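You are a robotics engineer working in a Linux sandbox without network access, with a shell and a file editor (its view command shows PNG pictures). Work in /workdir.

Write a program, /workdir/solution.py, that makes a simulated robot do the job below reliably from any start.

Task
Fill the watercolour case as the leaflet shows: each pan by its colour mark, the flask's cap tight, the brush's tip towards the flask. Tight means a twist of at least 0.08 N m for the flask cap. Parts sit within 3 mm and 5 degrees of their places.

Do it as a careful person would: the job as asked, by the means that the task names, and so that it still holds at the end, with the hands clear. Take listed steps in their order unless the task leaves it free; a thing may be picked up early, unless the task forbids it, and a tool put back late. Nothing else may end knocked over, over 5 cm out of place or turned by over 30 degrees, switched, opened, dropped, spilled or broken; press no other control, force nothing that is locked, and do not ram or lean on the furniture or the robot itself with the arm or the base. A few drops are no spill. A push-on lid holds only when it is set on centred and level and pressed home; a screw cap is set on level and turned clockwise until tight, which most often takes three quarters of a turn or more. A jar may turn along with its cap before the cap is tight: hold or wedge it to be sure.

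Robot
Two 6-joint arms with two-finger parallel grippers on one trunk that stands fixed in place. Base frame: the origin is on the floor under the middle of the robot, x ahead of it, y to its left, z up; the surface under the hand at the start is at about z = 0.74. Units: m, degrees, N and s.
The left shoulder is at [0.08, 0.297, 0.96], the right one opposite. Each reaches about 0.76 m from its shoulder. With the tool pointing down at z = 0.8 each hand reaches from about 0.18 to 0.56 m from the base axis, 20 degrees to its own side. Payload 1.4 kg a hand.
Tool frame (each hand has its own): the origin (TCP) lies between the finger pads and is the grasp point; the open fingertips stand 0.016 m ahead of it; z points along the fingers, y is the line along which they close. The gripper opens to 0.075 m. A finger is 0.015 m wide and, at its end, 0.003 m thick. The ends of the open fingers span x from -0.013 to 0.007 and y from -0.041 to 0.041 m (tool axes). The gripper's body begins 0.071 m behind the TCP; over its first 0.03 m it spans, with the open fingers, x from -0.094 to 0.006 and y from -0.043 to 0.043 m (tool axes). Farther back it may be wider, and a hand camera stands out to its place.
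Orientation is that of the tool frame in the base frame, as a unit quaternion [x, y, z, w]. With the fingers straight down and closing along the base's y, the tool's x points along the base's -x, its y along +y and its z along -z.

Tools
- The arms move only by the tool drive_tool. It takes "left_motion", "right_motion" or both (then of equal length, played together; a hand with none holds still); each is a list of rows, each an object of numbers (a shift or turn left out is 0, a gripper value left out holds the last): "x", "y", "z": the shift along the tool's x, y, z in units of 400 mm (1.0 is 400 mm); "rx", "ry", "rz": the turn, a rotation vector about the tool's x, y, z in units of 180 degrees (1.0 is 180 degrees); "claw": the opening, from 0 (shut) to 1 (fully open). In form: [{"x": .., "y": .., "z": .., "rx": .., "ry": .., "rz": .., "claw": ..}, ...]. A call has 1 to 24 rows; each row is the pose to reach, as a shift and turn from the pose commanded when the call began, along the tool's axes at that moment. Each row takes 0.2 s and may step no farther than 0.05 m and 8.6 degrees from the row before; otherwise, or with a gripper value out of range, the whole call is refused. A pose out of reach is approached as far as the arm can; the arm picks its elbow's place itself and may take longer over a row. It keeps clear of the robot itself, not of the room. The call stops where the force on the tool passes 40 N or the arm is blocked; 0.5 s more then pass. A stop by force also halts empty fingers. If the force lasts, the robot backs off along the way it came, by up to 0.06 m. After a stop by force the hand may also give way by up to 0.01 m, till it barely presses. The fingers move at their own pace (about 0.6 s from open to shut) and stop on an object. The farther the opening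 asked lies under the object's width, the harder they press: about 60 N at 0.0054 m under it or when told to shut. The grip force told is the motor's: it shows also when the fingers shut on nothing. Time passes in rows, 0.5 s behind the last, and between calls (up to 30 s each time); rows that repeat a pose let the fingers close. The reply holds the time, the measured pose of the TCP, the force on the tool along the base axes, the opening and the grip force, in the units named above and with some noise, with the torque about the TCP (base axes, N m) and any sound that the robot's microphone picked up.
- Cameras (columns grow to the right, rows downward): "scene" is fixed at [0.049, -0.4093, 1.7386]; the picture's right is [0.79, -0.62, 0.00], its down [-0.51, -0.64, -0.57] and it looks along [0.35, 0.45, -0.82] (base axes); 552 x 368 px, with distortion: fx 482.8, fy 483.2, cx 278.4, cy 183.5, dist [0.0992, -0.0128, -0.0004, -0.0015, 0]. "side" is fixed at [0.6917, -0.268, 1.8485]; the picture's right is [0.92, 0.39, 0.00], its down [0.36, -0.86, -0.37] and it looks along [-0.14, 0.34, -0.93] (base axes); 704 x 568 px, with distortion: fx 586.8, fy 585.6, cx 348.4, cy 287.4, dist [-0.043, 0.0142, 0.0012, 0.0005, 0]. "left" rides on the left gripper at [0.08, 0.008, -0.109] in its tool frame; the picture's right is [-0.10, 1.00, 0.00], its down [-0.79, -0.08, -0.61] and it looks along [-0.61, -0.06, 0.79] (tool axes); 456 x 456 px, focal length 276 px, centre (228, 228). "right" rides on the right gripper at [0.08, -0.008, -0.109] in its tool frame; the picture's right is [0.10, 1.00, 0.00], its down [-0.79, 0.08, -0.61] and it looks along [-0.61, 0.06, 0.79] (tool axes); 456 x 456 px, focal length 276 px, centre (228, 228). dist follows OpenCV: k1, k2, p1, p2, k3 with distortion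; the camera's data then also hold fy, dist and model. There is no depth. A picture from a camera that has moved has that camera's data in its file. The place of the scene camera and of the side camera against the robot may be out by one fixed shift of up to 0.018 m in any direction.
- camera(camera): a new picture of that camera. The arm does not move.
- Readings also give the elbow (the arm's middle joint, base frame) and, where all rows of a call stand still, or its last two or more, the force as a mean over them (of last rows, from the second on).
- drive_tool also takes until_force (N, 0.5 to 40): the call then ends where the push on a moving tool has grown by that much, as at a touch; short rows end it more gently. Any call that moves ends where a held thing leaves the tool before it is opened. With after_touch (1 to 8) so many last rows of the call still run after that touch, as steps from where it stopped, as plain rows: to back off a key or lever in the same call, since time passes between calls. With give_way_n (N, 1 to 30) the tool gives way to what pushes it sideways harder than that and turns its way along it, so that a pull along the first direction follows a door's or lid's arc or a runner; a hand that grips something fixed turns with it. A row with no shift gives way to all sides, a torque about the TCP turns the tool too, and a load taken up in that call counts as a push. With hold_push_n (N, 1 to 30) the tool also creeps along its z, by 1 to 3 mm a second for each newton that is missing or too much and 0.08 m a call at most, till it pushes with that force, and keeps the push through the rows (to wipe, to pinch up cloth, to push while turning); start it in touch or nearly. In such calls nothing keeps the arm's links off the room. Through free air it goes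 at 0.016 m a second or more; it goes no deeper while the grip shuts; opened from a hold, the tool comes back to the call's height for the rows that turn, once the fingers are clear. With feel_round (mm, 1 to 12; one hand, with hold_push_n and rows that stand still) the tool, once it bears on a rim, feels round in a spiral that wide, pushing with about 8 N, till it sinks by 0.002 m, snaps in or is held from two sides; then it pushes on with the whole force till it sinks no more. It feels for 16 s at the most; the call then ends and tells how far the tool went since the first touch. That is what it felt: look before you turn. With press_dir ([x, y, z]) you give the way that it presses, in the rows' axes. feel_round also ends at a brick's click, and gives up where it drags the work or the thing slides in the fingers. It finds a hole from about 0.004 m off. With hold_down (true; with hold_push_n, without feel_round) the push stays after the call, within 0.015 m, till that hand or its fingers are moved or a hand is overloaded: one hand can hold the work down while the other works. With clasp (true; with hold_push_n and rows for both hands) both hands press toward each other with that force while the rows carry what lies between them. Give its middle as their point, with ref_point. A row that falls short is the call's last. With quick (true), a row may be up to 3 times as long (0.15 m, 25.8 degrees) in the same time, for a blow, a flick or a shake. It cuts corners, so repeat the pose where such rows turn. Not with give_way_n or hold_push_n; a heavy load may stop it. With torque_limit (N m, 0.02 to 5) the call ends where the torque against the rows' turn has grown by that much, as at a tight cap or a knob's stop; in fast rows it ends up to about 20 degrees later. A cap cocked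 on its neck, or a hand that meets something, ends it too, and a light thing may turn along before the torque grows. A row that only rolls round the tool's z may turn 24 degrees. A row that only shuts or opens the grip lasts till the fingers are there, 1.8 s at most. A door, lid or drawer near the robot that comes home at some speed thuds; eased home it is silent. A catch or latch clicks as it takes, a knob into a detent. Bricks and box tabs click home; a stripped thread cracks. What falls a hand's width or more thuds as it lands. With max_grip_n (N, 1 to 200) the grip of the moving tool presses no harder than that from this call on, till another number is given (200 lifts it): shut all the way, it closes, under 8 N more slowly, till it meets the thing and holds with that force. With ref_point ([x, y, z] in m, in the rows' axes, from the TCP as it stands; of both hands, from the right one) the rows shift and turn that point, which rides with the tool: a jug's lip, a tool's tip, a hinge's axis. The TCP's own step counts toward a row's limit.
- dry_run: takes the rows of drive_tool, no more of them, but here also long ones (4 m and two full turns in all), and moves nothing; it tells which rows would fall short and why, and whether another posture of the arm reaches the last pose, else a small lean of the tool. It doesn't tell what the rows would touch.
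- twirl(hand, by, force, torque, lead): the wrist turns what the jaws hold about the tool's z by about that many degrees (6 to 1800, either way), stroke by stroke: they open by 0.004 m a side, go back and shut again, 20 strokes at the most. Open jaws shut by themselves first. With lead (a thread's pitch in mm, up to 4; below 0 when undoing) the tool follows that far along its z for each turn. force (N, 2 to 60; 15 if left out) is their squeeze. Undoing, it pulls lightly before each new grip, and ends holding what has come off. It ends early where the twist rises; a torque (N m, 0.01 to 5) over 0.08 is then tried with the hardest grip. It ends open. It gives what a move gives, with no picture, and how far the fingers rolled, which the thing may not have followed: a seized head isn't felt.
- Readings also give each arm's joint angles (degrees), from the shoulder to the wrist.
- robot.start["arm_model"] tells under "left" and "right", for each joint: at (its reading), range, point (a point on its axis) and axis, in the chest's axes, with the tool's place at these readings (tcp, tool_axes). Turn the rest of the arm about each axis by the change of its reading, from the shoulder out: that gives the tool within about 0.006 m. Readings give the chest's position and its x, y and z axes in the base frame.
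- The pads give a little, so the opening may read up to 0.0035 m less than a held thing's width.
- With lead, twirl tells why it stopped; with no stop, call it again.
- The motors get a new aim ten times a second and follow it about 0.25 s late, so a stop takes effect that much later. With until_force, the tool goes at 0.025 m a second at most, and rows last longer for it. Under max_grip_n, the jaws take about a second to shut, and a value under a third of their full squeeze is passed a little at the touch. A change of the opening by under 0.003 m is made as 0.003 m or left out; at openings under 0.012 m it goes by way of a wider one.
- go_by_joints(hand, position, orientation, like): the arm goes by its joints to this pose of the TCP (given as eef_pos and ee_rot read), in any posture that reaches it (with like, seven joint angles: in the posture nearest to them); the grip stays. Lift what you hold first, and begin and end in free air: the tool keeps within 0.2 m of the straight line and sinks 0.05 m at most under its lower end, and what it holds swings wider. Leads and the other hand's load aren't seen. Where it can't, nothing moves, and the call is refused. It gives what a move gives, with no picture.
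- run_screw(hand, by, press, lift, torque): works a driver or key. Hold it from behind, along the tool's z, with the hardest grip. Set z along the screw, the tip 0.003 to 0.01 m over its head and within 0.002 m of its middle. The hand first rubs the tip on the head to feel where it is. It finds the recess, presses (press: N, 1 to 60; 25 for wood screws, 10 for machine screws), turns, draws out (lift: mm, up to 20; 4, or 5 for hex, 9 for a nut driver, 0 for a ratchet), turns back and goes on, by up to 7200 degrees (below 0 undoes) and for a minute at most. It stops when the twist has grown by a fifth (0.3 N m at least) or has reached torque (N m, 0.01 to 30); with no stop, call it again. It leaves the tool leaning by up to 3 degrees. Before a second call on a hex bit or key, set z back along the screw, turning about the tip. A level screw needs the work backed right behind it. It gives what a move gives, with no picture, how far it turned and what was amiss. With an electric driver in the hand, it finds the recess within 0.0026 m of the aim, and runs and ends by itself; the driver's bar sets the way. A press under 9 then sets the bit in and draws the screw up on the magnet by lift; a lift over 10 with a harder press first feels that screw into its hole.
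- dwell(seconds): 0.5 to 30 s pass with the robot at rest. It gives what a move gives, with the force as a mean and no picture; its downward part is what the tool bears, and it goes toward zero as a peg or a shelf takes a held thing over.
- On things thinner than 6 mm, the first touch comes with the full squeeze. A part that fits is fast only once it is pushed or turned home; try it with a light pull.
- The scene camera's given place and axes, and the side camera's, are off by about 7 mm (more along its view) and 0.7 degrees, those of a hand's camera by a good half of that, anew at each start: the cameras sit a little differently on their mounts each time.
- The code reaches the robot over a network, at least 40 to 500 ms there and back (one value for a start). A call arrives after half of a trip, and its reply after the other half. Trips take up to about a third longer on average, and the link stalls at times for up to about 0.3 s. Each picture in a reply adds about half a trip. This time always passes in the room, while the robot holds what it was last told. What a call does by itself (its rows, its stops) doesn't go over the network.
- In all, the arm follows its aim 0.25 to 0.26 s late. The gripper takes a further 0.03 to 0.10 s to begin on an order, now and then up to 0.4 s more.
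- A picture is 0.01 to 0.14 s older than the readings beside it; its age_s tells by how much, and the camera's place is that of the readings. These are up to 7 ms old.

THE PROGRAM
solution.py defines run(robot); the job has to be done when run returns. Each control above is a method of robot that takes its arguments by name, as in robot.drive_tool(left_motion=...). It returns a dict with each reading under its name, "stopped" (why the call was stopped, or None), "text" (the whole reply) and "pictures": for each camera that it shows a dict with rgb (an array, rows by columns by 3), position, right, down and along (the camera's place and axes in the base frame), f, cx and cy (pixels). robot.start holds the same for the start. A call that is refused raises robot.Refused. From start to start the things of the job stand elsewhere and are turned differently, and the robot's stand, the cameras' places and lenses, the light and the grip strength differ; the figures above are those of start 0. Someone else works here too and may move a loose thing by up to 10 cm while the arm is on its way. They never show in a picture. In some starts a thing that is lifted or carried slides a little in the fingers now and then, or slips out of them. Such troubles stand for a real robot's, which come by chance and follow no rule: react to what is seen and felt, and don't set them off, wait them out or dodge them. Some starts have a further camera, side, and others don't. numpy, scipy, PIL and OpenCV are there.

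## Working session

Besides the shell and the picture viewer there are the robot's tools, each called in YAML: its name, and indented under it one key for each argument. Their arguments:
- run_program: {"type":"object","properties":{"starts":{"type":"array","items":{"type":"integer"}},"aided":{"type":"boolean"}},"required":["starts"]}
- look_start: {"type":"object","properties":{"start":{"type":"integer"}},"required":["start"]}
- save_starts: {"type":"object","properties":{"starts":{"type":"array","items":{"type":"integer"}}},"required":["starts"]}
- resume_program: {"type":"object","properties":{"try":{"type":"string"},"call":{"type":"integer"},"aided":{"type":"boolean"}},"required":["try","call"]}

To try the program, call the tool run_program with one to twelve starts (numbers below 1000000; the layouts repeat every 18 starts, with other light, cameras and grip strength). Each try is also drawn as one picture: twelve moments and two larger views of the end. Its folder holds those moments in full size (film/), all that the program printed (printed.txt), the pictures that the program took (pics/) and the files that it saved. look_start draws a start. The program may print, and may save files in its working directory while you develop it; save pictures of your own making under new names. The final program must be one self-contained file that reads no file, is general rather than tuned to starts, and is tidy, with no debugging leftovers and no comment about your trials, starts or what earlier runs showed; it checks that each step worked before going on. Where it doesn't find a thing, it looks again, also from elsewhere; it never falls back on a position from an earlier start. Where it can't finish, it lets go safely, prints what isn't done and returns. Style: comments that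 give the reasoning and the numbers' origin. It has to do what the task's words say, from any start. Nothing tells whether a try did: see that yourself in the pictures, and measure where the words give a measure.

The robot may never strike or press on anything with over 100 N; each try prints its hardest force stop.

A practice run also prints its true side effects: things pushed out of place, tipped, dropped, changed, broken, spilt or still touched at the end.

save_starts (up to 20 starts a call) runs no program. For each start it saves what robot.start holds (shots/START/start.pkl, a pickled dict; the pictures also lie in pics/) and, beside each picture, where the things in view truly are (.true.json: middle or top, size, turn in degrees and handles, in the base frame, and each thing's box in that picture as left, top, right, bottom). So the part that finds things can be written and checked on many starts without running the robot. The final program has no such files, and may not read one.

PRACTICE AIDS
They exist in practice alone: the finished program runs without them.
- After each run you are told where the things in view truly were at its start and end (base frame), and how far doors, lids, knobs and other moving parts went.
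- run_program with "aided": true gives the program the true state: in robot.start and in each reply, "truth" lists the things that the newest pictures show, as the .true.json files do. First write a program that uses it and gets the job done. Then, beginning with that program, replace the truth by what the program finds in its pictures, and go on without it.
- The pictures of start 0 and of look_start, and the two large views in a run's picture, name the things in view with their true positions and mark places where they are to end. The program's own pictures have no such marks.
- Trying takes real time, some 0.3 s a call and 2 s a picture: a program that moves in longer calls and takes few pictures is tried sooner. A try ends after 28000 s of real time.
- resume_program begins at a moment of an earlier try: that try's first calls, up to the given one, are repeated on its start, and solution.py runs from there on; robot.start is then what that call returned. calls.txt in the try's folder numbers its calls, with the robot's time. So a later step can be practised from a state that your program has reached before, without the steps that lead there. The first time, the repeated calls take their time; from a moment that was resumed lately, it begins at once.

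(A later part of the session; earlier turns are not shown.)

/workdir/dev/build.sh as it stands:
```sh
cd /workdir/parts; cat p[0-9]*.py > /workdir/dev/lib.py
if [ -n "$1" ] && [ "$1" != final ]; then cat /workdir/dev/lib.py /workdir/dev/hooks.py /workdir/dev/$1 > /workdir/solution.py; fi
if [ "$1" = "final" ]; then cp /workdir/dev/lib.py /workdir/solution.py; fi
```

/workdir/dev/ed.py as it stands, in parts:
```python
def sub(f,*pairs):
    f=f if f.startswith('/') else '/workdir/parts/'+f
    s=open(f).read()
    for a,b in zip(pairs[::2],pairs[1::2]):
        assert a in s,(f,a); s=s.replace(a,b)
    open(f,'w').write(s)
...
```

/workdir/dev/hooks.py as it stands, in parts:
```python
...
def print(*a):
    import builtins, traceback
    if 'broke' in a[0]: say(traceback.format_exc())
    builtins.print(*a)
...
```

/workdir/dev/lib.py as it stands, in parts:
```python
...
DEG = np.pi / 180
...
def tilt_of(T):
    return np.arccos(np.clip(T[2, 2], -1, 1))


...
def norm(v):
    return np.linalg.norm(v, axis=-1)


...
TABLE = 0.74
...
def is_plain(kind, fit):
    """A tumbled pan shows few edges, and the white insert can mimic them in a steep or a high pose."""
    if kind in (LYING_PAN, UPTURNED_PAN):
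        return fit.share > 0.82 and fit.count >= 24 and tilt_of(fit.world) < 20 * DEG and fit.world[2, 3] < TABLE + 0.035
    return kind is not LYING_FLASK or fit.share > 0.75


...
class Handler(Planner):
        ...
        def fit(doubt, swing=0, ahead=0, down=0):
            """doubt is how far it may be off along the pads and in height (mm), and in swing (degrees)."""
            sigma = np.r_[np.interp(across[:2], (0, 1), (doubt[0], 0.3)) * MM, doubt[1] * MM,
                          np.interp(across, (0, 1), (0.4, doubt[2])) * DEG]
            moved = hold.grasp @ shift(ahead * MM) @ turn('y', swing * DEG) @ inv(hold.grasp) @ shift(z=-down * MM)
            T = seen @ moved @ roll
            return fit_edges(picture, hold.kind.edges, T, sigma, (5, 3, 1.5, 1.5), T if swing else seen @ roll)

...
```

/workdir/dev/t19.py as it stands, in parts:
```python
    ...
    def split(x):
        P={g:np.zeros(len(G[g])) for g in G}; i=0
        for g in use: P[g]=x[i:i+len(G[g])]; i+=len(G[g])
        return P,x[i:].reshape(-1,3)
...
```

```bash
cd /workdir/dev; cat > e1.py <<'E'
from ed import *
sub('p5_find.py', """        return fit.share > 0.82 and fit.count >= 24 and tilt_of(fit.world) < 20 * DEG and fit.world[2, 3] < TABLE + 0.035
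""", """        lies_low = tilt_of(fit.world) < 20 * DEG and fit.world[2, 3] < TABLE + 0.035
        return lies_low and fit.share > 0.82 and fit.count >= 24
""")
E
python e1.py; sh build.sh; awk 'length>120' lib.py; cat ../parts/p1_geom.py ../parts/p6_plan.py
```

```text
import copy
import functools
import itertools

import cv2
import numpy as np
from scipy.optimize import linear_sum_assignment
from scipy.spatial.transform import Rotation

MM = 1e-3
DEG = np.pi / 180
UP = np.array([0.0, 0.0, 1.0])


# ---------------------------------------------------------------- poses (4 x 4 matrices)

def pose(R=None, p=(0, 0, 0)):
    T = np.eye(4)
    if R is not None:
        T[:3, :3] = R
    T[:3, 3] = p
    return T


def shift(x=0.0, y=0.0, z=0.0):
    return pose(None, (x, y, z))


def turn(axis, angle):
    """Turn about the x, y or z axis."""
    i, j = {'x': (1, 2), 'y': (2, 0), 'z': (0, 1)}[axis]
    T = np.eye(4)
    T[i, i] = T[j, j] = np.cos(angle)
    T[j, i] = np.sin(angle)
    T[i, j] = -T[j, i]
    return T


def flat(x, y, z, yaw):
    """Pose of a thing that stands level."""
    return shift(x, y, z) @ turn('z', yaw)


def inv(T):
    return pose(T[:3, :3].T, -T[:3, :3].T @ T[:3, 3])


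def apply(T, points):
    return np.asarray(points) @ T[:3, :3].T + T[:3, 3]


def from_vec(v):
    """Pose from a shift and a rotation vector."""
    return pose(cv2.Rodrigues(np.array(v[3:6], float))[0], v[:3])


def to_vec(T):
    return np.r_[T[:3, 3], Rotation.from_matrix(T[:3, :3]).as_rotvec()]


def adjoint(T):
    """Turns a small shift and turn in the axes of the frame T into one in the outer axes."""
    R = T[:3, :3]
    return np.block([[R, np.cross(T[:3, 3], R.T).T], [np.zeros((3, 3)), R]])


def yaw_of(T):
    return np.arctan2(T[1, 0] - T[0, 1], T[0, 0] + T[1, 1])


def tilt_of(T):
    return np.arccos(np.clip(T[2, 2], -1, 1))


def level(T):
    return flat(*T[:3, 3], yaw_of(T))


def wrap(angle, period=2 * np.pi):
    return (angle + period / 2) % period - period / 2


def norm(v):
    return np.linalg.norm(v, axis=-1)


def unit(v):
    v = np.asarray(v, float)
    return v / np.maximum(norm(v), 1e-12)[..., None]


def between(A, B, share):
    """The pose a share of the way from A to B."""
    return A @ from_vec(share * to_vec(inv(A) @ B))


# ---------------------------------------------------------------- the arms' geometry
# Link sizes and joint ranges are those of robot.start["arm_model"]. The six angles are: azimuth,
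# shoulder, elbow, wrist pitch, wrist yaw and roll, with the same sense for both arms.

ARM_BASE = {'left': np.array([0.06, 0.3, 0.96]), 'right': np.array([0.06, -0.3, 0.96])}
SHOULDER_OUT, UPPER_ARM, FOREARM, WRIST_LINK = 0.02, 0.264, (0.245, 0.06), 0.074
TCP_OUT, TCP_AHEAD = 0.044, 0.1663       # the TCP from where the last two axes cross
FINGERS_DOWN = pose(np.diag([-1.0, 1.0, -1.0]))
JOINT_LOW = np.array([-140, -88, 14, -88, -88, -118]) * DEG    # the elbow is straight at 14 degrees
JOINT_HIGH = np.array([140, 118, 175, 88, 88, 118]) * DEG


def joint_frames(side, q):
    """Frames at the six joints and of the tool."""
    links = [pose(None, ARM_BASE[side]) @ turn('z', q[0]),
             shift(SHOULDER_OUT) @ turn('y', q[1]),
             shift(z=UPPER_ARM) @ turn('y', q[2] - np.pi / 2),
             shift(FOREARM[0], 0, FOREARM[1]) @ turn('y', q[3] - np.pi / 2),
             shift(z=-WRIST_LINK) @ turn('x', q[4]),
             turn('z', q[5]),
             shift(-TCP_OUT, 0, -TCP_AHEAD) @ FINGERS_DOWN]
    return list(itertools.accumulate(links, np.matmul))


def forward(side, q):
    return joint_frames(side, q)[-1]


def joints_for(side, T):
    """Joint angles for one tool pose or a stack of them; beyond the arm's length the elbow comes out straight."""
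    x, z = T[..., :3, 0], T[..., :3, 2]
    wrist = T[..., :3, 3] - TCP_OUT * x - TCP_AHEAD * z - ARM_BASE[side]
    azimuth = np.arctan2(wrist[..., 1], wrist[..., 0])
    c, s = np.cos(azimuth), np.sin(azimuth)
    wrist_yaw = np.arcsin(np.clip(c * z[..., 1] - s * z[..., 0], -1, 1))
    pitch = np.arctan2(-(c * z[..., 0] + s * z[..., 1]), -z[..., 2])
    out = np.hypot(wrist[..., 0], wrist[..., 1]) - SHOULDER_OUT + WRIST_LINK * np.sin(pitch)
    up = wrist[..., 2] + WRIST_LINK * np.cos(pitch)
    forearm = np.hypot(*FOREARM)
    bend = np.arccos(np.clip((out ** 2 + up ** 2 - UPPER_ARM ** 2 - forearm ** 2) / (2 * UPPER_ARM * forearm), -1, 1))
    shoulder = np.arctan2(out, up) - np.arctan2(forearm * np.sin(bend), UPPER_ARM + forearm * np.cos(bend))
    elbow = bend + np.arctan2(FOREARM[1], FOREARM[0])
    ahead = np.stack([c * np.cos(pitch), s * np.cos(pitch), -np.sin(pitch)], -1)
    roll = np.arctan2(-(ahead * T[..., :3, 1]).sum(-1), -(ahead * x).sum(-1))
    return np.stack([azimuth, shoulder, elbow, pitch - shoulder - elbow + np.pi, wrist_yaw, roll], -1)


def tool_pose(p, heading, lean=0.0, side_lean=0.0):
    """Fingers down with the camera behind them as seen along heading; lean swings the tips ahead."""
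    return flat(*p, heading) @ turn('y', -lean) @ turn('x', side_lean) @ FINGERS_DOWN



# ---------------------------------------------------------------- choosing grasps, free spots and ways

FINGERTIP, TIP_HALF = 16 * MM, 6 * MM        # the tips' flat ends lie this far ahead of the TCP


def grasp_pose(tips, heading, lean):
    """The tool with the middle of its pads over the point tips, and its lowest corner at that point's height."""
    T = tool_pose((0, 0, 0), heading, lean)
    T[:2, 3] = tips[:2] - 11 * MM * T[:2, 2]
    T[2, 3] = tips[2] + FINGERTIP * np.cos(lean) + TIP_HALF * abs(np.sin(lean))
    return T


class Grasps:
    """Ways to hold a kind of thing, as tool poses in its frame. The fingers always close square on its
    sides, but they may lean in their own plane, which adds reach at the cost of a flatter view.
    An option gives the fingertips' place (mm), the heading, the width, a cost and a roll about the thing's x."""

    def __init__(self, options, leans=range(-10, 41, 5)):
        rows = [(grasp_pose(np.array(tips) * MM, heading * DEG, lean * DEG), roll * DEG, width * MM,
                 cost + (lean / 22) ** 2 + (roll / 40) ** 2)
                for tips, heading, width, cost, roll in options for lean in leans]
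        self.upright, rolls, self.width, self.cost = map(np.array, zip(*rows))
        self.taken = np.array([turn('x', roll) for roll in rolls]) @ self.upright     # a round handle, from aside


def square_options(height, half, long_cost=0.0):
    return [((0, 0, height), heading, 2 * half[heading % 180 == 0] / MM, long_cost * (heading % 180 == 0), 0)
            for heading in (0, 90, 180, 270)]


WALL_MIDDLE, WALL = np.add(CASE_HALF, CASE_INNER) / 2 / MM, (CASE_HALF[0] - CASE_INNER[0]) / MM
GRASPS = {
    # A pan's foot goes 6 mm into its pocket, the flask's 11.5 mm into its socket.
    PAN: Grasps(square_options(6.5, PAN_HALF, 0.3)),
    FLASK: Grasps(square_options(18, FLASK_HALF)),
    INSERT: Grasps(square_options(PLATE / MM + 2.5, TAB_HALF, 1.0)),
    CAP: Grasps([((0, 0, 3.5), heading, 2 * CAP_RADIUS / MM, 0, 0) for heading in range(0, 360, 30)]),
    # Between the notches of the rest and of the cradles. Held by the ferrule it may droop, so that is a last resort.
    BRUSH: Grasps([((x, 0, -depth), heading, 10, 4 * (x > 20) + (depth < 6), roll) for x in (-14, -4, 6, 47)
                   for depth in (7, 4.5) for heading in (0, 180) for roll in range(-60, 61, 10)], range(-10, 41, 10)),
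    # What has tumbled is held on the axis about which it is to be stood up.
    **{kind: Grasps([((0, 0, z), heading, 2 * kind.half[1] / MM, 0, 0) for heading in (0, 180)], range(-45, 46, 5))
       for kind, z in ((LYING_FLASK, 12), (LYING_PAN, 7), (UPTURNED_PAN, 4))},
    # The case is dragged by a wall, best near the wall's middle.
    CASE: Grasps([((*xy, FLOOR / MM + 1.5), heading + back, WALL, (norm(xy) / 110) ** 2, 0)
                  for s in (1, -1) for back in (0, 180)
                  for heading, spots in ((0, [(x, s * WALL_MIDDLE[1]) for x in range(-100, 101, 25)]),
                                         (90, [(s * WALL_MIDDLE[0], y) for y in range(-60, 61, 30)]))
                  for xy in spots]),
}


@functools.cache
def gripper_points(gap):
    """Points on the fingers, the gripper's body and the camera, and the extra room that each should have."""
    fingers = []
    for z in (16, 12, 8, 4, 0, -5, -10, -16, -24, -34, -46, -60):
        far = np.interp(-z, (-16, 15, 71), (-6, -36, -88))
        thick = np.interp(-z, (-16, 1, 19, 43, 71), (3, 5.7, 10.6, 20, 32))
        for share in np.linspace(0, 1, 7):
            fingers += [(6 + share * (far - 6), s * (gap / MM / 2 + out), z)
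                        for s in (1, -1) for out in (0, thick + share * (3 - thick))]
    body = list(itertools.product(np.linspace(-94, 6, 6), np.linspace(-43, 43, 5), (-71, -101)))
    camera = list(itertools.product((52, 80, 108), (-30, 0, 30), (-88, -110, -135)))
    return np.array(fingers + body + camera) * MM, np.r_[np.zeros(len(fingers)), np.full(len(body + camera), 6 * MM)]


def strain(hand, T, least=2.5 * DEG):
    """A cost for tool poses that grows near the joints' limits and the trunk, and is endless beyond them or
    across the middle. The elbow's last 50 degrees give only 5 cm of reach, so they count for less.
    It also grows with each miss within some 25 mm and 25 degrees, so that another way is tried."""
    q, trunk = hand.calibration.readings(T), into_trunk(T)
    margin = np.minimum((q - JOINT_LOW) * (1, 1, 0.55, 1, 1, 1), JOINT_HIGH - q).min(-1)
    misses = sum(abs((T - miss)[..., :2, :] * (1, 1, 1, 16)).max((-1, -2)) < 0.4 for miss in hand.misses)
    cost = (np.maximum(0, 28 * DEG - margin) / (14 * DEG)) ** 2 + trunk / (1.5 * MM) + 3 * misses
    allowed = (margin > least) & (hand.outward * T[..., 1, 3] > -0.19) & (trunk < 14 * MM) & hand.calibration.known
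    return np.where(allowed, cost, np.inf)


def room(poses, half, points):
    """For each level pose of a rectangle, its distance from the nearest of the points."""
    local = np.einsum('pji,pnj->pni', poses[:, :2, :2], points[None, :, :2] - poses[:, None, :2, 3])
    return norm(np.maximum(abs(local) - half, 0)).min(1)


def slide(start, end, late=0.0):
    """Level poses from start to end; the turn begins only after the share late of the way."""
    way, angle = end[:3, 3] - start[:3, 3], wrap(yaw_of(end) - yaw_of(start))
    shares = np.linspace(0, 1, 3 + int((norm(way) + 0.15 * abs(angle)) / 0.012))
    return np.array([flat(*start[:3, 3] + way * min(1, share / (1 - late / 2)),
                          yaw_of(start) + angle * max(0, (share - late) / (1 - late))) for share in shares])


class Hold:
    """A way to take a thing: the tool's pose in its frame as it is taken and as it is to be put down at goal."""

    def __init__(self, name, hand, grasps, k, goal, cost):
        self.name, self.kind, self.hand, self.goal, self.cost = name, KINDS[name], hand, goal, cost
        self.taken, self.grasp, self.width = grasps.taken[k], grasps.upright[k], grasps.width[k]
        self.opening = self.width + 7 * MM          # 3.5 mm a side frees the thing and spares its neighbours
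        self.sure = False          # whether the grasp is known well enough for a close fit

    @property
    def pose(self):
        """Where the held thing is."""
        return self.hand.pose @ inv(self.grasp)


class Planner(Scene):
    """What can be reached, and what is in the way."""

    SMALL = (PAN, FLASK, CAP)          # these can be set aside
    STEEPEST = {INSERT: 25, PAN: 25, FLASK: 25, CAP: 0, BRUSH: 35}      # lean for putting in; the cap is turned upright

    def distances(self, points, but):
        """How far each point is from the things, leaving out the one named. Level ground does no harm
        to fingertips that touch it, so it counts as 3 mm lower."""
        least = points[:, 2] - TABLE + 3 * MM
        for name, at in self.at.items():
            if name != but and norm(at[:2, 3] - points[0, :2]) < 0.3:
                local = apply(inv(at), points)
                if name in ('case', 'insert'):
                    over, ground = (abs(local[:, :2]) < KINDS[name].half).all(1), FLOOR if name == 'case' else PLATE
                    least = np.minimum(least, np.where(over, local[:, 2] - ground + 3 * MM, np.inf))
                for centre, half in KINDS[name].solids:
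                    least = np.minimum(least, norm(np.maximum(abs(local - centre) - half, 0)))
        return least

    def clearance(self, T, gap, but):
        points, extra = gripper_points(round(gap, 3))
        return (self.distances(apply(T, points), but) - extra).min()

    def variants(self, name):
        """The thing's place in the case, in each of the turns at which it fits."""
        count = {PAN: 2, FLASK: 4, CAP: 12}.get(KINDS[name], 1)
        return np.array([self.places[name] @ turn('z', 2 * np.pi * k / count) for k in range(count)])

    def costs(self, hand, name, goals, final):
        """For each grasp the cost of taking the thing, and for each goal and grasp that of putting it there."""
        grasps = GRASPS[KINDS[name]]
        above = shift(z=0.02) @ goals[..., None, :, :] @ grasps.upright
        steepest = self.STEEPEST[KINDS[name]] if final else 45          # beyond that the hand's body meets the table
        if final and name == 'insert':          # held by the tab's ends and leaning more, it hides the case's walls
            steepest = np.where(grasps.width > 2 * min(TAB_HALF) + MM, 10, steepest)
        usable = -above[..., 2, 2] > np.cos((steepest + 1) * DEG)
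        putting = (2 * strain(hand, above, 10 * DEG) if final else strain(hand, above)) + grasps.cost
        if final and name == 'cap':
            # The TCP lies behind the wrist's axis, so a turn needs most reach as it passes zero roll.
            at = above.reshape(-1, *above.shape[-3:])[:, 0, :3, 3]
            middles = np.array([tool_pose(p, hand.azimuth(p)) for p in at])
            putting = putting + 2 * strain(hand, middles, 12 * DEG).reshape(*goals.shape[:-2], 1)
        return strain(hand, self.at[name] @ grasps.taken), np.where(usable, putting, np.inf)

    def plan(self, name, goals, final, goal_costs=0.0):
        """The best Hold that takes the thing from where it is to one of the goals, or None."""
        grasps, best = GRASPS[KINDS[name]], None
        total = np.array([sum(self.costs(hand, name, goals, final)) for hand in self.hands])
        total += np.reshape(goal_costs, (-1, 1))
        for flat_index in np.argsort(total, None)[:600]:
            h, g, k = np.unravel_index(flat_index, total.shape)
            if total[h, g, k] >= (best.cost if best else np.inf):
                break
            hold = Hold(name, self.hands[h], grasps, k, goals[g], total[h, g, k])
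            taking, putting = (self.clearance(T, hold.opening, name)
                               for T in (self.at[name] @ hold.taken, hold.goal @ hold.grasp))
            hold.cost += max(0, 5 * MM - min(taking, putting)) / (2 * MM)
            # To free a thing that lies wedged, the fingers may brush its neighbours.
            if taking > (1 if final else -1) * MM and putting > 1 * MM and (best is None or hold.cost < best.cost):
                best = hold
        return best

    def footprints(self, but=()):
        return {name: apply(T, KINDS[name].footprint) for name, T in self.at.items()
                if name not in (*but, *self.placed)}

    def blockers(self, name, poses, margin):
        """The things nearer than margin to this one in any of these poses, and nearer than they are now."""
        half, now = KINDS[name].half, self.at[name][None]
        return [other for other, points in self.footprints([name]).items()
                if room(poses, half, points).min() < (margin if KINDS[other] in self.SMALL
                                                      else min(margin / 2, 0.7 * room(now, half, points)[0]))]

    def toll(self, blockers):
        """Setting a small thing aside takes a while; the others stay where they are."""
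        return sum(1.0 if KINDS[name] in self.SMALL else 50.0 for name in blockers)

    def free_spots(self, name, keep_off, margin=0.018):
        """Poses on the table within easy reach, with room for the fingers all round, and the cost of each."""
        kind, now = KINDS[name], self.at[name]
        z = TABLE + BRUSH_HALF[1] * (kind is BRUSH)
        turns = (0,) if kind is CAP else np.arange(0, 180 if kind in (PAN, FLASK) else 360, 30) * DEG
        spots = np.array([flat(x, y, z, yaw) for x in np.arange(0.29, 0.54, 0.04)
                          for y in np.arange(-0.52, 0.53, 0.04) for yaw in turns])
        fixed, cost = list(keep_off), 3 * norm(spots[:, :2, 3] - now[:2, 3])
        for other, points in self.footprints([name]).items():
            if kind is INSERT and KINDS[other] in self.SMALL:          # these can make way
                cost += room(spots, kind.half, points) < 0.02
            else:
                fixed.append(points)
        space = room(spots, kind.half, np.concatenate(fixed))
        use = (space > margin) & (spots[:, 0, 3] - abs(spots[:, 0, :2]) @ kind.half >= 0.24)     # the table's near edge
        return spots[use], (cost + 40 * np.maximum(0, 0.04 - space))[use]

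    def ease(self, name, spots):
        """For each spot, the cost of going on from there into the case."""
        grasps, goals = GRASPS[KINDS[name]], self.at['case'] @ self.variants(name)
        return np.min([strain(hand, spots[:, None] @ grasps.taken) + self.costs(hand, name, goals, True)[1].min(0)
                       for hand in self.hands], (0, 2))

    def work_cost(self, cases):
        """For each pose of the case, how hard the steps that remain would be."""
        total = np.zeros(len(cases))
        for name in self.places.keys() & self.at.keys() - self.placed:
            goals = cases[:, None] @ self.variants(name)[:1 if name == 'cap' else None]
            costs = [self.costs(hand, name, goals, True) for hand in self.hands]
            direct = np.min([(taking + putting).min((1, 2)) for taking, putting in costs], 0)
            afresh = np.min([putting.min((1, 2)) for _, putting in costs], 0)
            weight = 0.4 if name in PAINTS else 1.0
            total += weight * np.minimum(np.minimum(direct, afresh + (8 if name == 'brush' else 3)), 40)
        return total

    def case_route(self):
        """The way to a place where both arms work on the case with their fingers about upright, and what
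        stands in that way; None if it is well enough where it is."""
        now = self.at['case']
        ends = np.array([flat(x, y, TABLE, yaw_of(now) + angle * DEG) for x in (0.36, 0.39, 0.42)
                         for y in (-0.08, -0.05, -0.02, 0.01, 0.04) for angle in range(-100, 101, 10)])
        ends = ends[ends[:, 0, 3] - abs(ends[:, 0, :2]) @ CASE_HALF > 0.225]       # a corner may overhang a little
        turns = np.array([abs(wrap(yaw_of(end) - yaw_of(now))) for end in ends])
        slight = (turns < 5 * DEG) & (norm(ends[:, :2, 3] - now[:2, 3]) < 0.02)       # within a drag's own error
        cost = np.where(slight, np.inf, self.work_cost(ends) + turns)
        farthest = max(0.70, now[0, 3] + abs(now[0, :2]) @ CASE_HALF + 2 * MM)      # the leaflet stands behind
        best = (self.work_cost(now[None])[0] - 1.5, None, [])
        for k in np.argsort(cost):
            for late in (0.0, 0.5) if cost[k] < best[0] else ():
                way = slide(now, ends[k], late)
                blockers = self.blockers('case', way, 0.02)
                total = cost[k] + self.toll(blockers) + 0.1 * late
                if total < best[0] and (way[:, 0, 3] + abs(way[:, 0, :2]) @ CASE_HALF).max() < farthest:
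                    best = (total, way, blockers)
        return best[1:]

    def case_handle(self, way):
        """The Hold on a wall with which the case gets farthest along the way, and how far that is."""
        grasps, options = GRASPS[CASE], []
        for hand in self.hands:
            strains = strain(hand, way[:, None] @ grasps.taken)
            counts = np.cumprod(np.isfinite(strains), 0).sum(0)
            options += [(grasps.cost[k] + (strains[:count, k].mean() + strains[0, k]) / 2 - 8 * count / len(way),
                         hand, k, count) for k, count in enumerate(counts) if count > 1]
        for cost, hand, k, count in sorted(options, key=lambda option: option[0]):
            hold = Hold('case', hand, grasps, k, way[count - 1], cost)
            hold.opening = 0.022
            if self.clearance(way[0] @ hold.taken, hold.opening + 4 * MM, 'case') > 3 * MM and self.wall_free(hold):
                return hold, way[:count]
        return None, None

    @staticmethod
    def wall_free(hold):
        """Whether the fingers miss the socket, the cradles and the other walls."""
        points = apply(hold.taken, gripper_points(round(hold.opening, 3))[0])
        return all(norm(np.maximum(abs(points - centre) - half, 0)).min() > 3 * MM for centre, half in CASE.solids)
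```

```bash
cd /workdir; for r in runs/05[569]_* runs/06[125]_*; do n=$(grep -c "held thing left" $r/dev.txt); m=$(grep -E "carry .*= False" $r/dev.txt | sed -E 's/.*<([a-z]+) .*/\1/' | tr '\n' ' '); [ -n "$m" -o $n -gt 0 ] && echo $r $n $m; done
```

```text
runs/065_start179 2 insert black
```

```bash
cd /workdir; sh dev/build.sh final; cp solution.py dev/solution_v2.py; python -c "import solution" && wc -l solution.py; grep -n -E "open\(|pickle|truth|say\(" solution.py; python -m pyflakes solution.py 2>&1 | head
```

```text
2210 solution.py
649:    """What lies between an arm's readings and the truth: an offset for each joint (6 values), the camera's
python3.13: No module named pyflakes
```

run_program:
  starts: [177,180,181,183,184,185]

```text
start 177: the program ran to its end; ended at 995 s after 488 calls; force stops 0; side effects: none; picture: runs/066_start177/film.png
truly, at the start (base frame, m): watercolour case middle [0.546, 0.076, 0.752], turned -171.0 degrees; pan insert middle [0.602, 0.377, 0.751], turned -89.0 degrees; paint pan middle [0.323, -0.195, 0.747], turned 37.0 degrees; paint pan middle [0.308, 0.122, 0.747], turned 122.0 degrees; paint pan middle [0.316, 0.313, 0.747], turned 31.0 degrees; paint pan middle [0.548, -0.364, 0.747], turned -152.0 degrees; paint pan middle [0.254, 0.064, 0.747], turned 118.0 degrees; paint pan middle [0.333, -0.049, 0.747], turned -171.0 degrees; paint pan middle [0.362, -0.141, 0.747], turned 104.0 degrees; paint pan middle [0.463, 0.285, 0.747], turned 113.0 degrees; water flask middle [0.475, -0.087, 0.764], turned -93.0 degrees; wash brush middle [0.611, -0.117, 0.757], turned -122.0 degrees; flask cap middle [0.429, -0.261, 0.747], turned -82.0 degrees
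truly, at the end (base frame, m): watercolour case middle [0.429, 0.047, 0.752], turned -139.0 degrees; pan insert middle [0.463, 0.053, 0.763], turned -139.0 degrees; paint pan middle [0.52, 0.069, 0.759], turned 41.0 degrees; paint pan middle [0.493, 0.045, 0.759], turned 41.0 degrees; paint pan middle [0.466, 0.022, 0.759], turned 41.0 degrees; paint pan middle [0.439, -0.002, 0.759], turned -139.0 degrees; paint pan middle [0.488, 0.107, 0.759], turned -139.0 degrees; paint pan middle [0.46, 0.083, 0.759], turned -139.0 degrees; paint pan middle [0.433, 0.06, 0.759], turned 41.0 degrees; paint pan middle [0.405, 0.037, 0.759], turned 41.0 degrees; water flask middle [0.382, -0.034, 0.776], turned -51.0 degrees; wash brush middle [0.402, 0.1, 0.764], turned -139.0 degrees; flask cap middle [0.382, -0.034, 0.797], turned 79.0 degrees
The case is filled.

start 180: the program ran to its end; ended at 910 s after 481 calls; force stops 0; side effects: none; picture: runs/066_start180/film.png
truly, at the start (base frame, m): watercolour case middle [0.559, 0.084, 0.752], turned -81.0 degrees; pan insert middle [0.685, 0.38, 0.751], turned -135.0 degrees; paint pan middle [0.43, -0.175, 0.747], turned -92.0 degrees; paint pan middle [0.344, 0.266, 0.747], turned -132.0 degrees; paint pan middle [0.479, 0.376, 0.747], turned 111.0 degrees; paint pan middle [0.485, -0.216, 0.747], turned 139.0 degrees; paint pan middle [0.38, 0.209, 0.747], turned 167.0 degrees; paint pan middle [0.415, -0.031, 0.747], turned 119.0 degrees; paint pan middle [0.399, -0.229, 0.747], turned 82.0 degrees; paint pan middle [0.449, 0.323, 0.747], turned 117.0 degrees; water flask middle [0.551, -0.119, 0.764], turned 71.0 degrees; wash brush middle [0.641, -0.136, 0.757], turned -53.0 degrees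; flask cap middle [0.621, -0.259, 0.747], turned 102.0 degrees
truly, at the end (base frame, m): watercolour case middle [0.367, 0.014, 0.752], turned -80.0 degrees; pan insert middle [0.379, 0.046, 0.763], turned -80.0 degrees; paint pan middle [0.394, 0.104, 0.759], turned -80.0 degrees; paint pan middle [0.4, 0.069, 0.759], turned -80.0 degrees; paint pan middle [0.406, 0.033, 0.759], turned 100.0 degrees; paint pan middle [0.413, -0.002, 0.759], turned 100.0 degrees; paint pan middle [0.345, 0.095, 0.759], turned 100.0 degrees; paint pan middle [0.351, 0.06, 0.759], turned -80.0 degrees; paint pan middle [0.357, 0.025, 0.759], turned 100.0 degrees; paint pan middle [0.364, -0.012, 0.759], turned 100.0 degrees; water flask middle [0.412, -0.068, 0.776], turned -171.0 degrees; wash brush middle [0.307, 0.02, 0.764], turned -80.0 degrees; flask cap middle [0.412, -0.068, 0.797], turned 30.0 degrees
The case is filled.

start 181: the program ran to its end; ended at 982 s after 471 calls; force stops 0; side effects: none; picture: runs/066_start181/film.png
truly, at the start (base frame, m): watercolour case middle [0.503, -0.053, 0.752], turned -90.0 degrees; pan insert middle [0.536, 0.179, 0.751], turned 88.0 degrees; paint pan middle [0.381, -0.251, 0.747], turned -66.0 degrees; paint pan middle [0.336, 0.085, 0.747], turned 123.0 degrees; paint pan middle [0.434, 0.413, 0.747], turned 128.0 degrees; paint pan middle [0.368, -0.392, 0.747], turned -49.0 degrees; paint pan middle [0.377, 0.028, 0.747], turned -114.0 degrees; paint pan middle [0.359, -0.128, 0.747], turned 23.0 degrees; paint pan middle [0.269, -0.209, 0.747], turned -127.0 degrees; paint pan middle [0.423, 0.279, 0.747], turned -160.0 degrees; water flask middle [0.476, -0.241, 0.764], turned -91.0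 degrees; wash brush middle [0.614, -0.29, 0.757], turned -73.0 degrees; flask cap middle [0.543, -0.251, 0.747], turned 139.0 degrees; brush rest middle [0.611, -0.282, 0.748], turned -73.0 degrees
truly, at the end (base frame, m): watercolour case middle [0.365, -0.076, 0.752], turned -69.0 degrees; pan insert middle [0.371, -0.041, 0.763], turned -69.0 degrees; paint pan middle [0.375, 0.018, 0.759], turned -69.0 degrees; paint pan middle [0.388, -0.015, 0.759], turned 111.0 degrees; paint pan middle [0.401, -0.049, 0.759], turned 111.0 degrees; paint pan middle [0.414, -0.083, 0.759], turned -69.0 degrees; paint pan middle [0.329, 0.0, 0.759], turned -69.0 degrees; paint pan middle [0.341, -0.033, 0.759], turned -69.0 degrees; paint pan middle [0.354, -0.066, 0.759], turned 111.0 degrees; paint pan middle [0.367, -0.1, 0.759], turned 111.0 degrees; water flask middle [0.425, -0.147, 0.776], turned -70.0 degrees; wash brush middle [0.305, -0.082, 0.764], turned -69.0 degrees; flask cap middle [0.425, -0.147, 0.797], turned -26.0 degrees
The case is filled.

start 183: the program ran to its end; ended at 1091 s after 495 calls; force stops 0; side effects: none; picture: runs/066_start183/film.png
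truly, at the start (base frame, m): watercolour case middle [0.524, 0.094, 0.752], turned -94.0 degrees; pan insert middle [0.745, 0.333, 0.751], turned 168.0 degrees; paint pan middle [0.376, -0.032, 0.747], turned 5.0 degrees; paint pan middle [0.354, 0.263, 0.747], turned -146.0 degrees; paint pan middle [0.442, 0.402, 0.747], turned -19.0 degrees; paint pan middle [0.272, -0.194, 0.747], turned 137.0 degrees; paint pan middle [0.288, 0.124, 0.747], turned -71.0 degrees; paint pan middle [0.45, -0.159, 0.747], turned -109.0 degrees; paint pan middle [0.339, -0.136, 0.747], turned -5.0 degrees; paint pan middle [0.288, 0.206, 0.747], turned 151.0 degrees; water flask middle [0.455, -0.078, 0.764], turned 100.0 degrees; wash brush middle [0.611, -0.18, 0.757], turned -89.0 degrees; flask cap middle [0.481, -0.216, 0.747], turned -125.0 degrees
truly, at the end (base frame, m): watercolour case middle [0.393, 0.044, 0.752], turned -112.0 degrees; pan insert middle [0.421, 0.065, 0.763], turned -112.0 degrees; paint pan middle [0.465, 0.105, 0.759], turned 68.0 degrees; paint pan middle [0.451, 0.072, 0.759], turned -112.0 degrees; paint pan middle [0.438, 0.038, 0.759], turned -112.0 degrees; paint pan middle [0.424, 0.005, 0.759], turned 68.0 degrees; paint pan middle [0.418, 0.124, 0.759], turned -112.0 degrees; paint pan middle [0.404, 0.091, 0.759], turned -112.0 degrees; paint pan middle [0.391, 0.057, 0.759], turned -111.0 degrees; paint pan middle [0.377, 0.024, 0.759], turned 68.0 degrees; water flask middle [0.388, -0.049, 0.776], turned 156.0 degrees; wash brush middle [0.346, 0.082, 0.764], turned -112.0 degrees; flask cap middle [0.388, -0.049, 0.797], turned 122.0 degrees
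The case is filled.

start 184: the program ran to its end; ended at 883 s after 484 calls; force stops 0; side effects: none; picture: runs/066_start184/film.png
truly, at the start (base frame, m): watercolour case middle [0.594, -0.059, 0.752], turned -8.0 degrees; pan insert middle [0.675, 0.167, 0.751], turned 8.0 degrees; paint pan middle [0.288, -0.217, 0.747], turned -106.0 degrees; paint pan middle [0.341, 0.013, 0.747], turned -25.0 degrees; paint pan middle [0.528, 0.388, 0.747], turned -19.0 degrees; paint pan middle [0.478, -0.415, 0.747], turned 21.0 degrees; paint pan middle [0.46, 0.119, 0.747], turned 86.0 degrees; paint pan middle [0.577, -0.235, 0.747], turned -59.0 degrees; paint pan middle [0.413, -0.275, 0.747], turned -150.0 degrees; paint pan middle [0.549, 0.107, 0.747], turned 98.0 degrees; water flask middle [0.48, -0.292, 0.764], turned -72.0 degrees; wash brush middle [0.723, -0.348, 0.757], turned -71.0 degrees; flask cap middle [0.577, -0.371, 0.747], turned 7.0 degrees
truly, at the end (base frame, m): watercolour case middle [0.368, -0.085, 0.752], turned -1.0 degrees; pan insert middle [0.338, -0.066, 0.763], turned -1.0 degrees; paint pan middle [0.285, -0.04, 0.759], turned -1.0 degrees; paint pan middle [0.32, -0.041, 0.759], turned -1.0 degrees; paint pan middle [0.356, -0.041, 0.759], turned -1.0 degrees; paint pan middle [0.392, -0.042, 0.759], turned 179.0 degrees; paint pan middle [0.284, -0.09, 0.759], turned -1.0 degrees; paint pan middle [0.32, -0.091, 0.759], turned -1.0 degrees; paint pan middle [0.355, -0.091, 0.759], turned 179.0 degrees; paint pan middle [0.391, -0.092, 0.759], turned -1.0 degrees; water flask middle [0.456, -0.056, 0.776], turned 87.0 degrees; wash brush middle [0.35, -0.143, 0.764], turned -1.0 degrees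; flask cap middle [0.456, -0.056, 0.797], turned -147.0 degrees
The case is filled.

start 185: the program ran to its end; ended at 830 s after 435 calls; force stops 0; side effects: none; picture: runs/066_start185/film.png
truly, at the start (base frame, m): watercolour case middle [0.49, -0.08, 0.752], turned -90.0 degrees; pan insert middle [0.588, 0.141, 0.751], turned 169.0 degrees; paint pan middle [0.346, -0.254, 0.747], turned -88.0 degrees; paint pan middle [0.323, 0.123, 0.747], turned -91.0 degrees; paint pan middle [0.407, 0.224, 0.747], turned 170.0 degrees; paint pan middle [0.395, -0.422, 0.747], turned 31.0 degrees; paint pan middle [0.461, 0.165, 0.747], turned 120.0 degrees; paint pan middle [0.541, -0.244, 0.747], turned -90.0 degrees; paint pan middle [0.476, -0.263, 0.747], turned -66.0 degrees; paint pan middle [0.335, 0.264, 0.747], turned -139.0 degrees; water flask middle [0.599, -0.305, 0.764], turned -74.0 degrees; wash brush middle [0.671, -0.235, 0.757], turned -79.0 degrees; flask cap middle [0.511, -0.353, 0.747], turned -21.0 degrees
truly, at the end (base frame, m): watercolour case middle [0.362, -0.049, 0.752], turned -89.0 degrees; pan insert middle [0.379, -0.018, 0.763], turned -89.0 degrees; paint pan middle [0.403, 0.036, 0.759], turned -89.0 degrees; paint pan middle [0.404, 0.0, 0.759], turned -89.0 degrees; paint pan middle [0.405, -0.036, 0.759], turned 91.0 degrees; paint pan middle [0.405, -0.072, 0.759], turned 91.0 degrees; paint pan middle [0.353, 0.035, 0.759], turned 91.0 degrees; paint pan middle [0.353, 0.0, 0.759], turned -89.0 degrees; paint pan middle [0.354, -0.036, 0.759], turned 91.0 degrees; paint pan middle [0.354, -0.072, 0.759], turned -89.0 degrees; water flask middle [0.393, -0.136, 0.776], turned -91.0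 degrees; wash brush middle [0.304, -0.035, 0.764], turned -88.0 degrees; flask cap middle [0.393, -0.136, 0.797], turned 67.0 degrees
The case is filled.
```

```bash
cd /workdir; ls runs/066_start177 runs/066_start177/film; cat runs/066_start177/printed.txt; tail -3 runs/066_start177/calls.txt | cut -c1-250; cat > dev/chk.py <<'E'
import numpy as np,sys
# case x,y,yaw; insert; 8 pans; flask; brush; cap  (x y z yaw)
def chk(name,txt):
    v=np.array(txt.split(),float).reshape(-1,4); c=v[0]; a=np.radians(c[3]); R=np.array([[np.cos(a),-np.sin(a)],[np.sin(a),np.cos(a)]])
    loc=(v[1:,:2]-c[:2])@R
    want=[(-30,18)]+[(-30+x,18+y) for y in (25,-25) for x in (-54,-18,18,54)]+[(88,30),(-16.1,-58),(88,30)]
    z=[763]+[759]*8+[776,764,797]; per=[360]+[180]*8+[90,360,1e-6]
    e=np.linalg.norm(loc-want,axis=1); dy=[abs((y-c[3]+p/2)%p-p/2) for y,p in zip(v[1:,3],per)]
    print(name,'max xy %.1f (%d)'%(e.max(),e.argmax()),'brush',np.round(loc[10]-want[10],1),'max dz %.0f'%abs(v[1:,2]-z).max(),'max yaw %.0f'%max(dy))
for l in open(sys.argv[1]):
    if l.strip(): n,t=l.split(':'); chk(n,t)
E
cat > dev/ends066.txt <<'E'
177: 429 47 752 -139 463 53 763 -139 520 69 759 41 493 45 759 41 466 22 759 41 439 -2 759 -139 488 107 759 -139 460 83 759 -139 433 60 759 41 405 37 759 41 382 -34 776 -51 402 100 764 -139 382 -34 797 79
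180: 367 14 752 -80 379 46 763 -80 394 104 759 -80 400 69 759 -80 406 33 759 100 413 -2 759 100 345 95 759 100 351 60 759 -80 357 25 759 100 364 -12 759 100 412 -68 776 -171 307 20 764 -80 412 -68 797 30
181: 365 -76 752 -69 371 -41 763 -69 375 18 759 -69 388 -15 759 111 401 -49 759 111 414 -83 759 -69 329 0 759 -69 341 -33 759 -69 354 -66 759 111 367 -100 759 111 425 -147 776 -70 305 -82 764 -69 425 -147 797 -26
183: 393 44 752 -112 421 65 763 -112 465 105 759 68 451 72 759 -112 438 38 759 -112 424 5 759 68 418 124 759 -112 404 91 759 -112 391 57 759 -111 377 24 759 68 388 -49 776 156 346 82 764 -112 388 -49 797 122
184: 368 -85 752 -1 338 -66 763 -1 285 -40 759 -1 320 -41 759 -1 356 -41 759 -1 392 -42 759 179 284 -90 759 -1 320 -91 759 -1 355 -91 759 179 391 -92 759 -1 456 -56 776 87 350 -143 764 -1 456 -56 797 -147
185: 362 -49 752 -89 379 -18 763 -89 403 36 759 -89 404 0 759 -89 405 -36 759 91 405 -72 759 91 353 35 759 91 353 0 759 -89 354 -36 759 91 354 -72 759 -89 393 -136 776 -91 304 -35 764 -88 393 -136 797 67
E
python dev/chk.py dev/ends066.txt
```

```text
runs/066_start177:
calls.txt
film
film.png
pics
printed.txt
solution.py

runs/066_start177/film:
00_0s.png
01_25s.png
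02_67s.png
03_108s.png
04_156s.png
05_231s.png
06_324s.png
07_409s.png
08_566s.png
09_703s.png
10_920s.png
11_995s.png
The case is filled.
486 989.3 s drive_tool
487 989.6 s camera
488 995.0 s drive_tool
177 max xy 1.7 (10) brush [1.7 0.3] max dz 0 max yaw 2
180 max xy 1.3 (3) brush [-0.2 -0. ] max dz 0 max yaw 1
181 max xy 1.3 (7) brush [ 0.2 -0.2] max dz 0 max yaw 1
183 max xy 1.5 (10) brush [-1.5  0.2] max dz 0 max yaw 2
184 max xy 1.2 (7) brush [-0.9 -0.3] max dz 0 max yaw 2
185 max xy 1.8 (8) brush [1.1 0.3] max dz 0 max yaw 2
```

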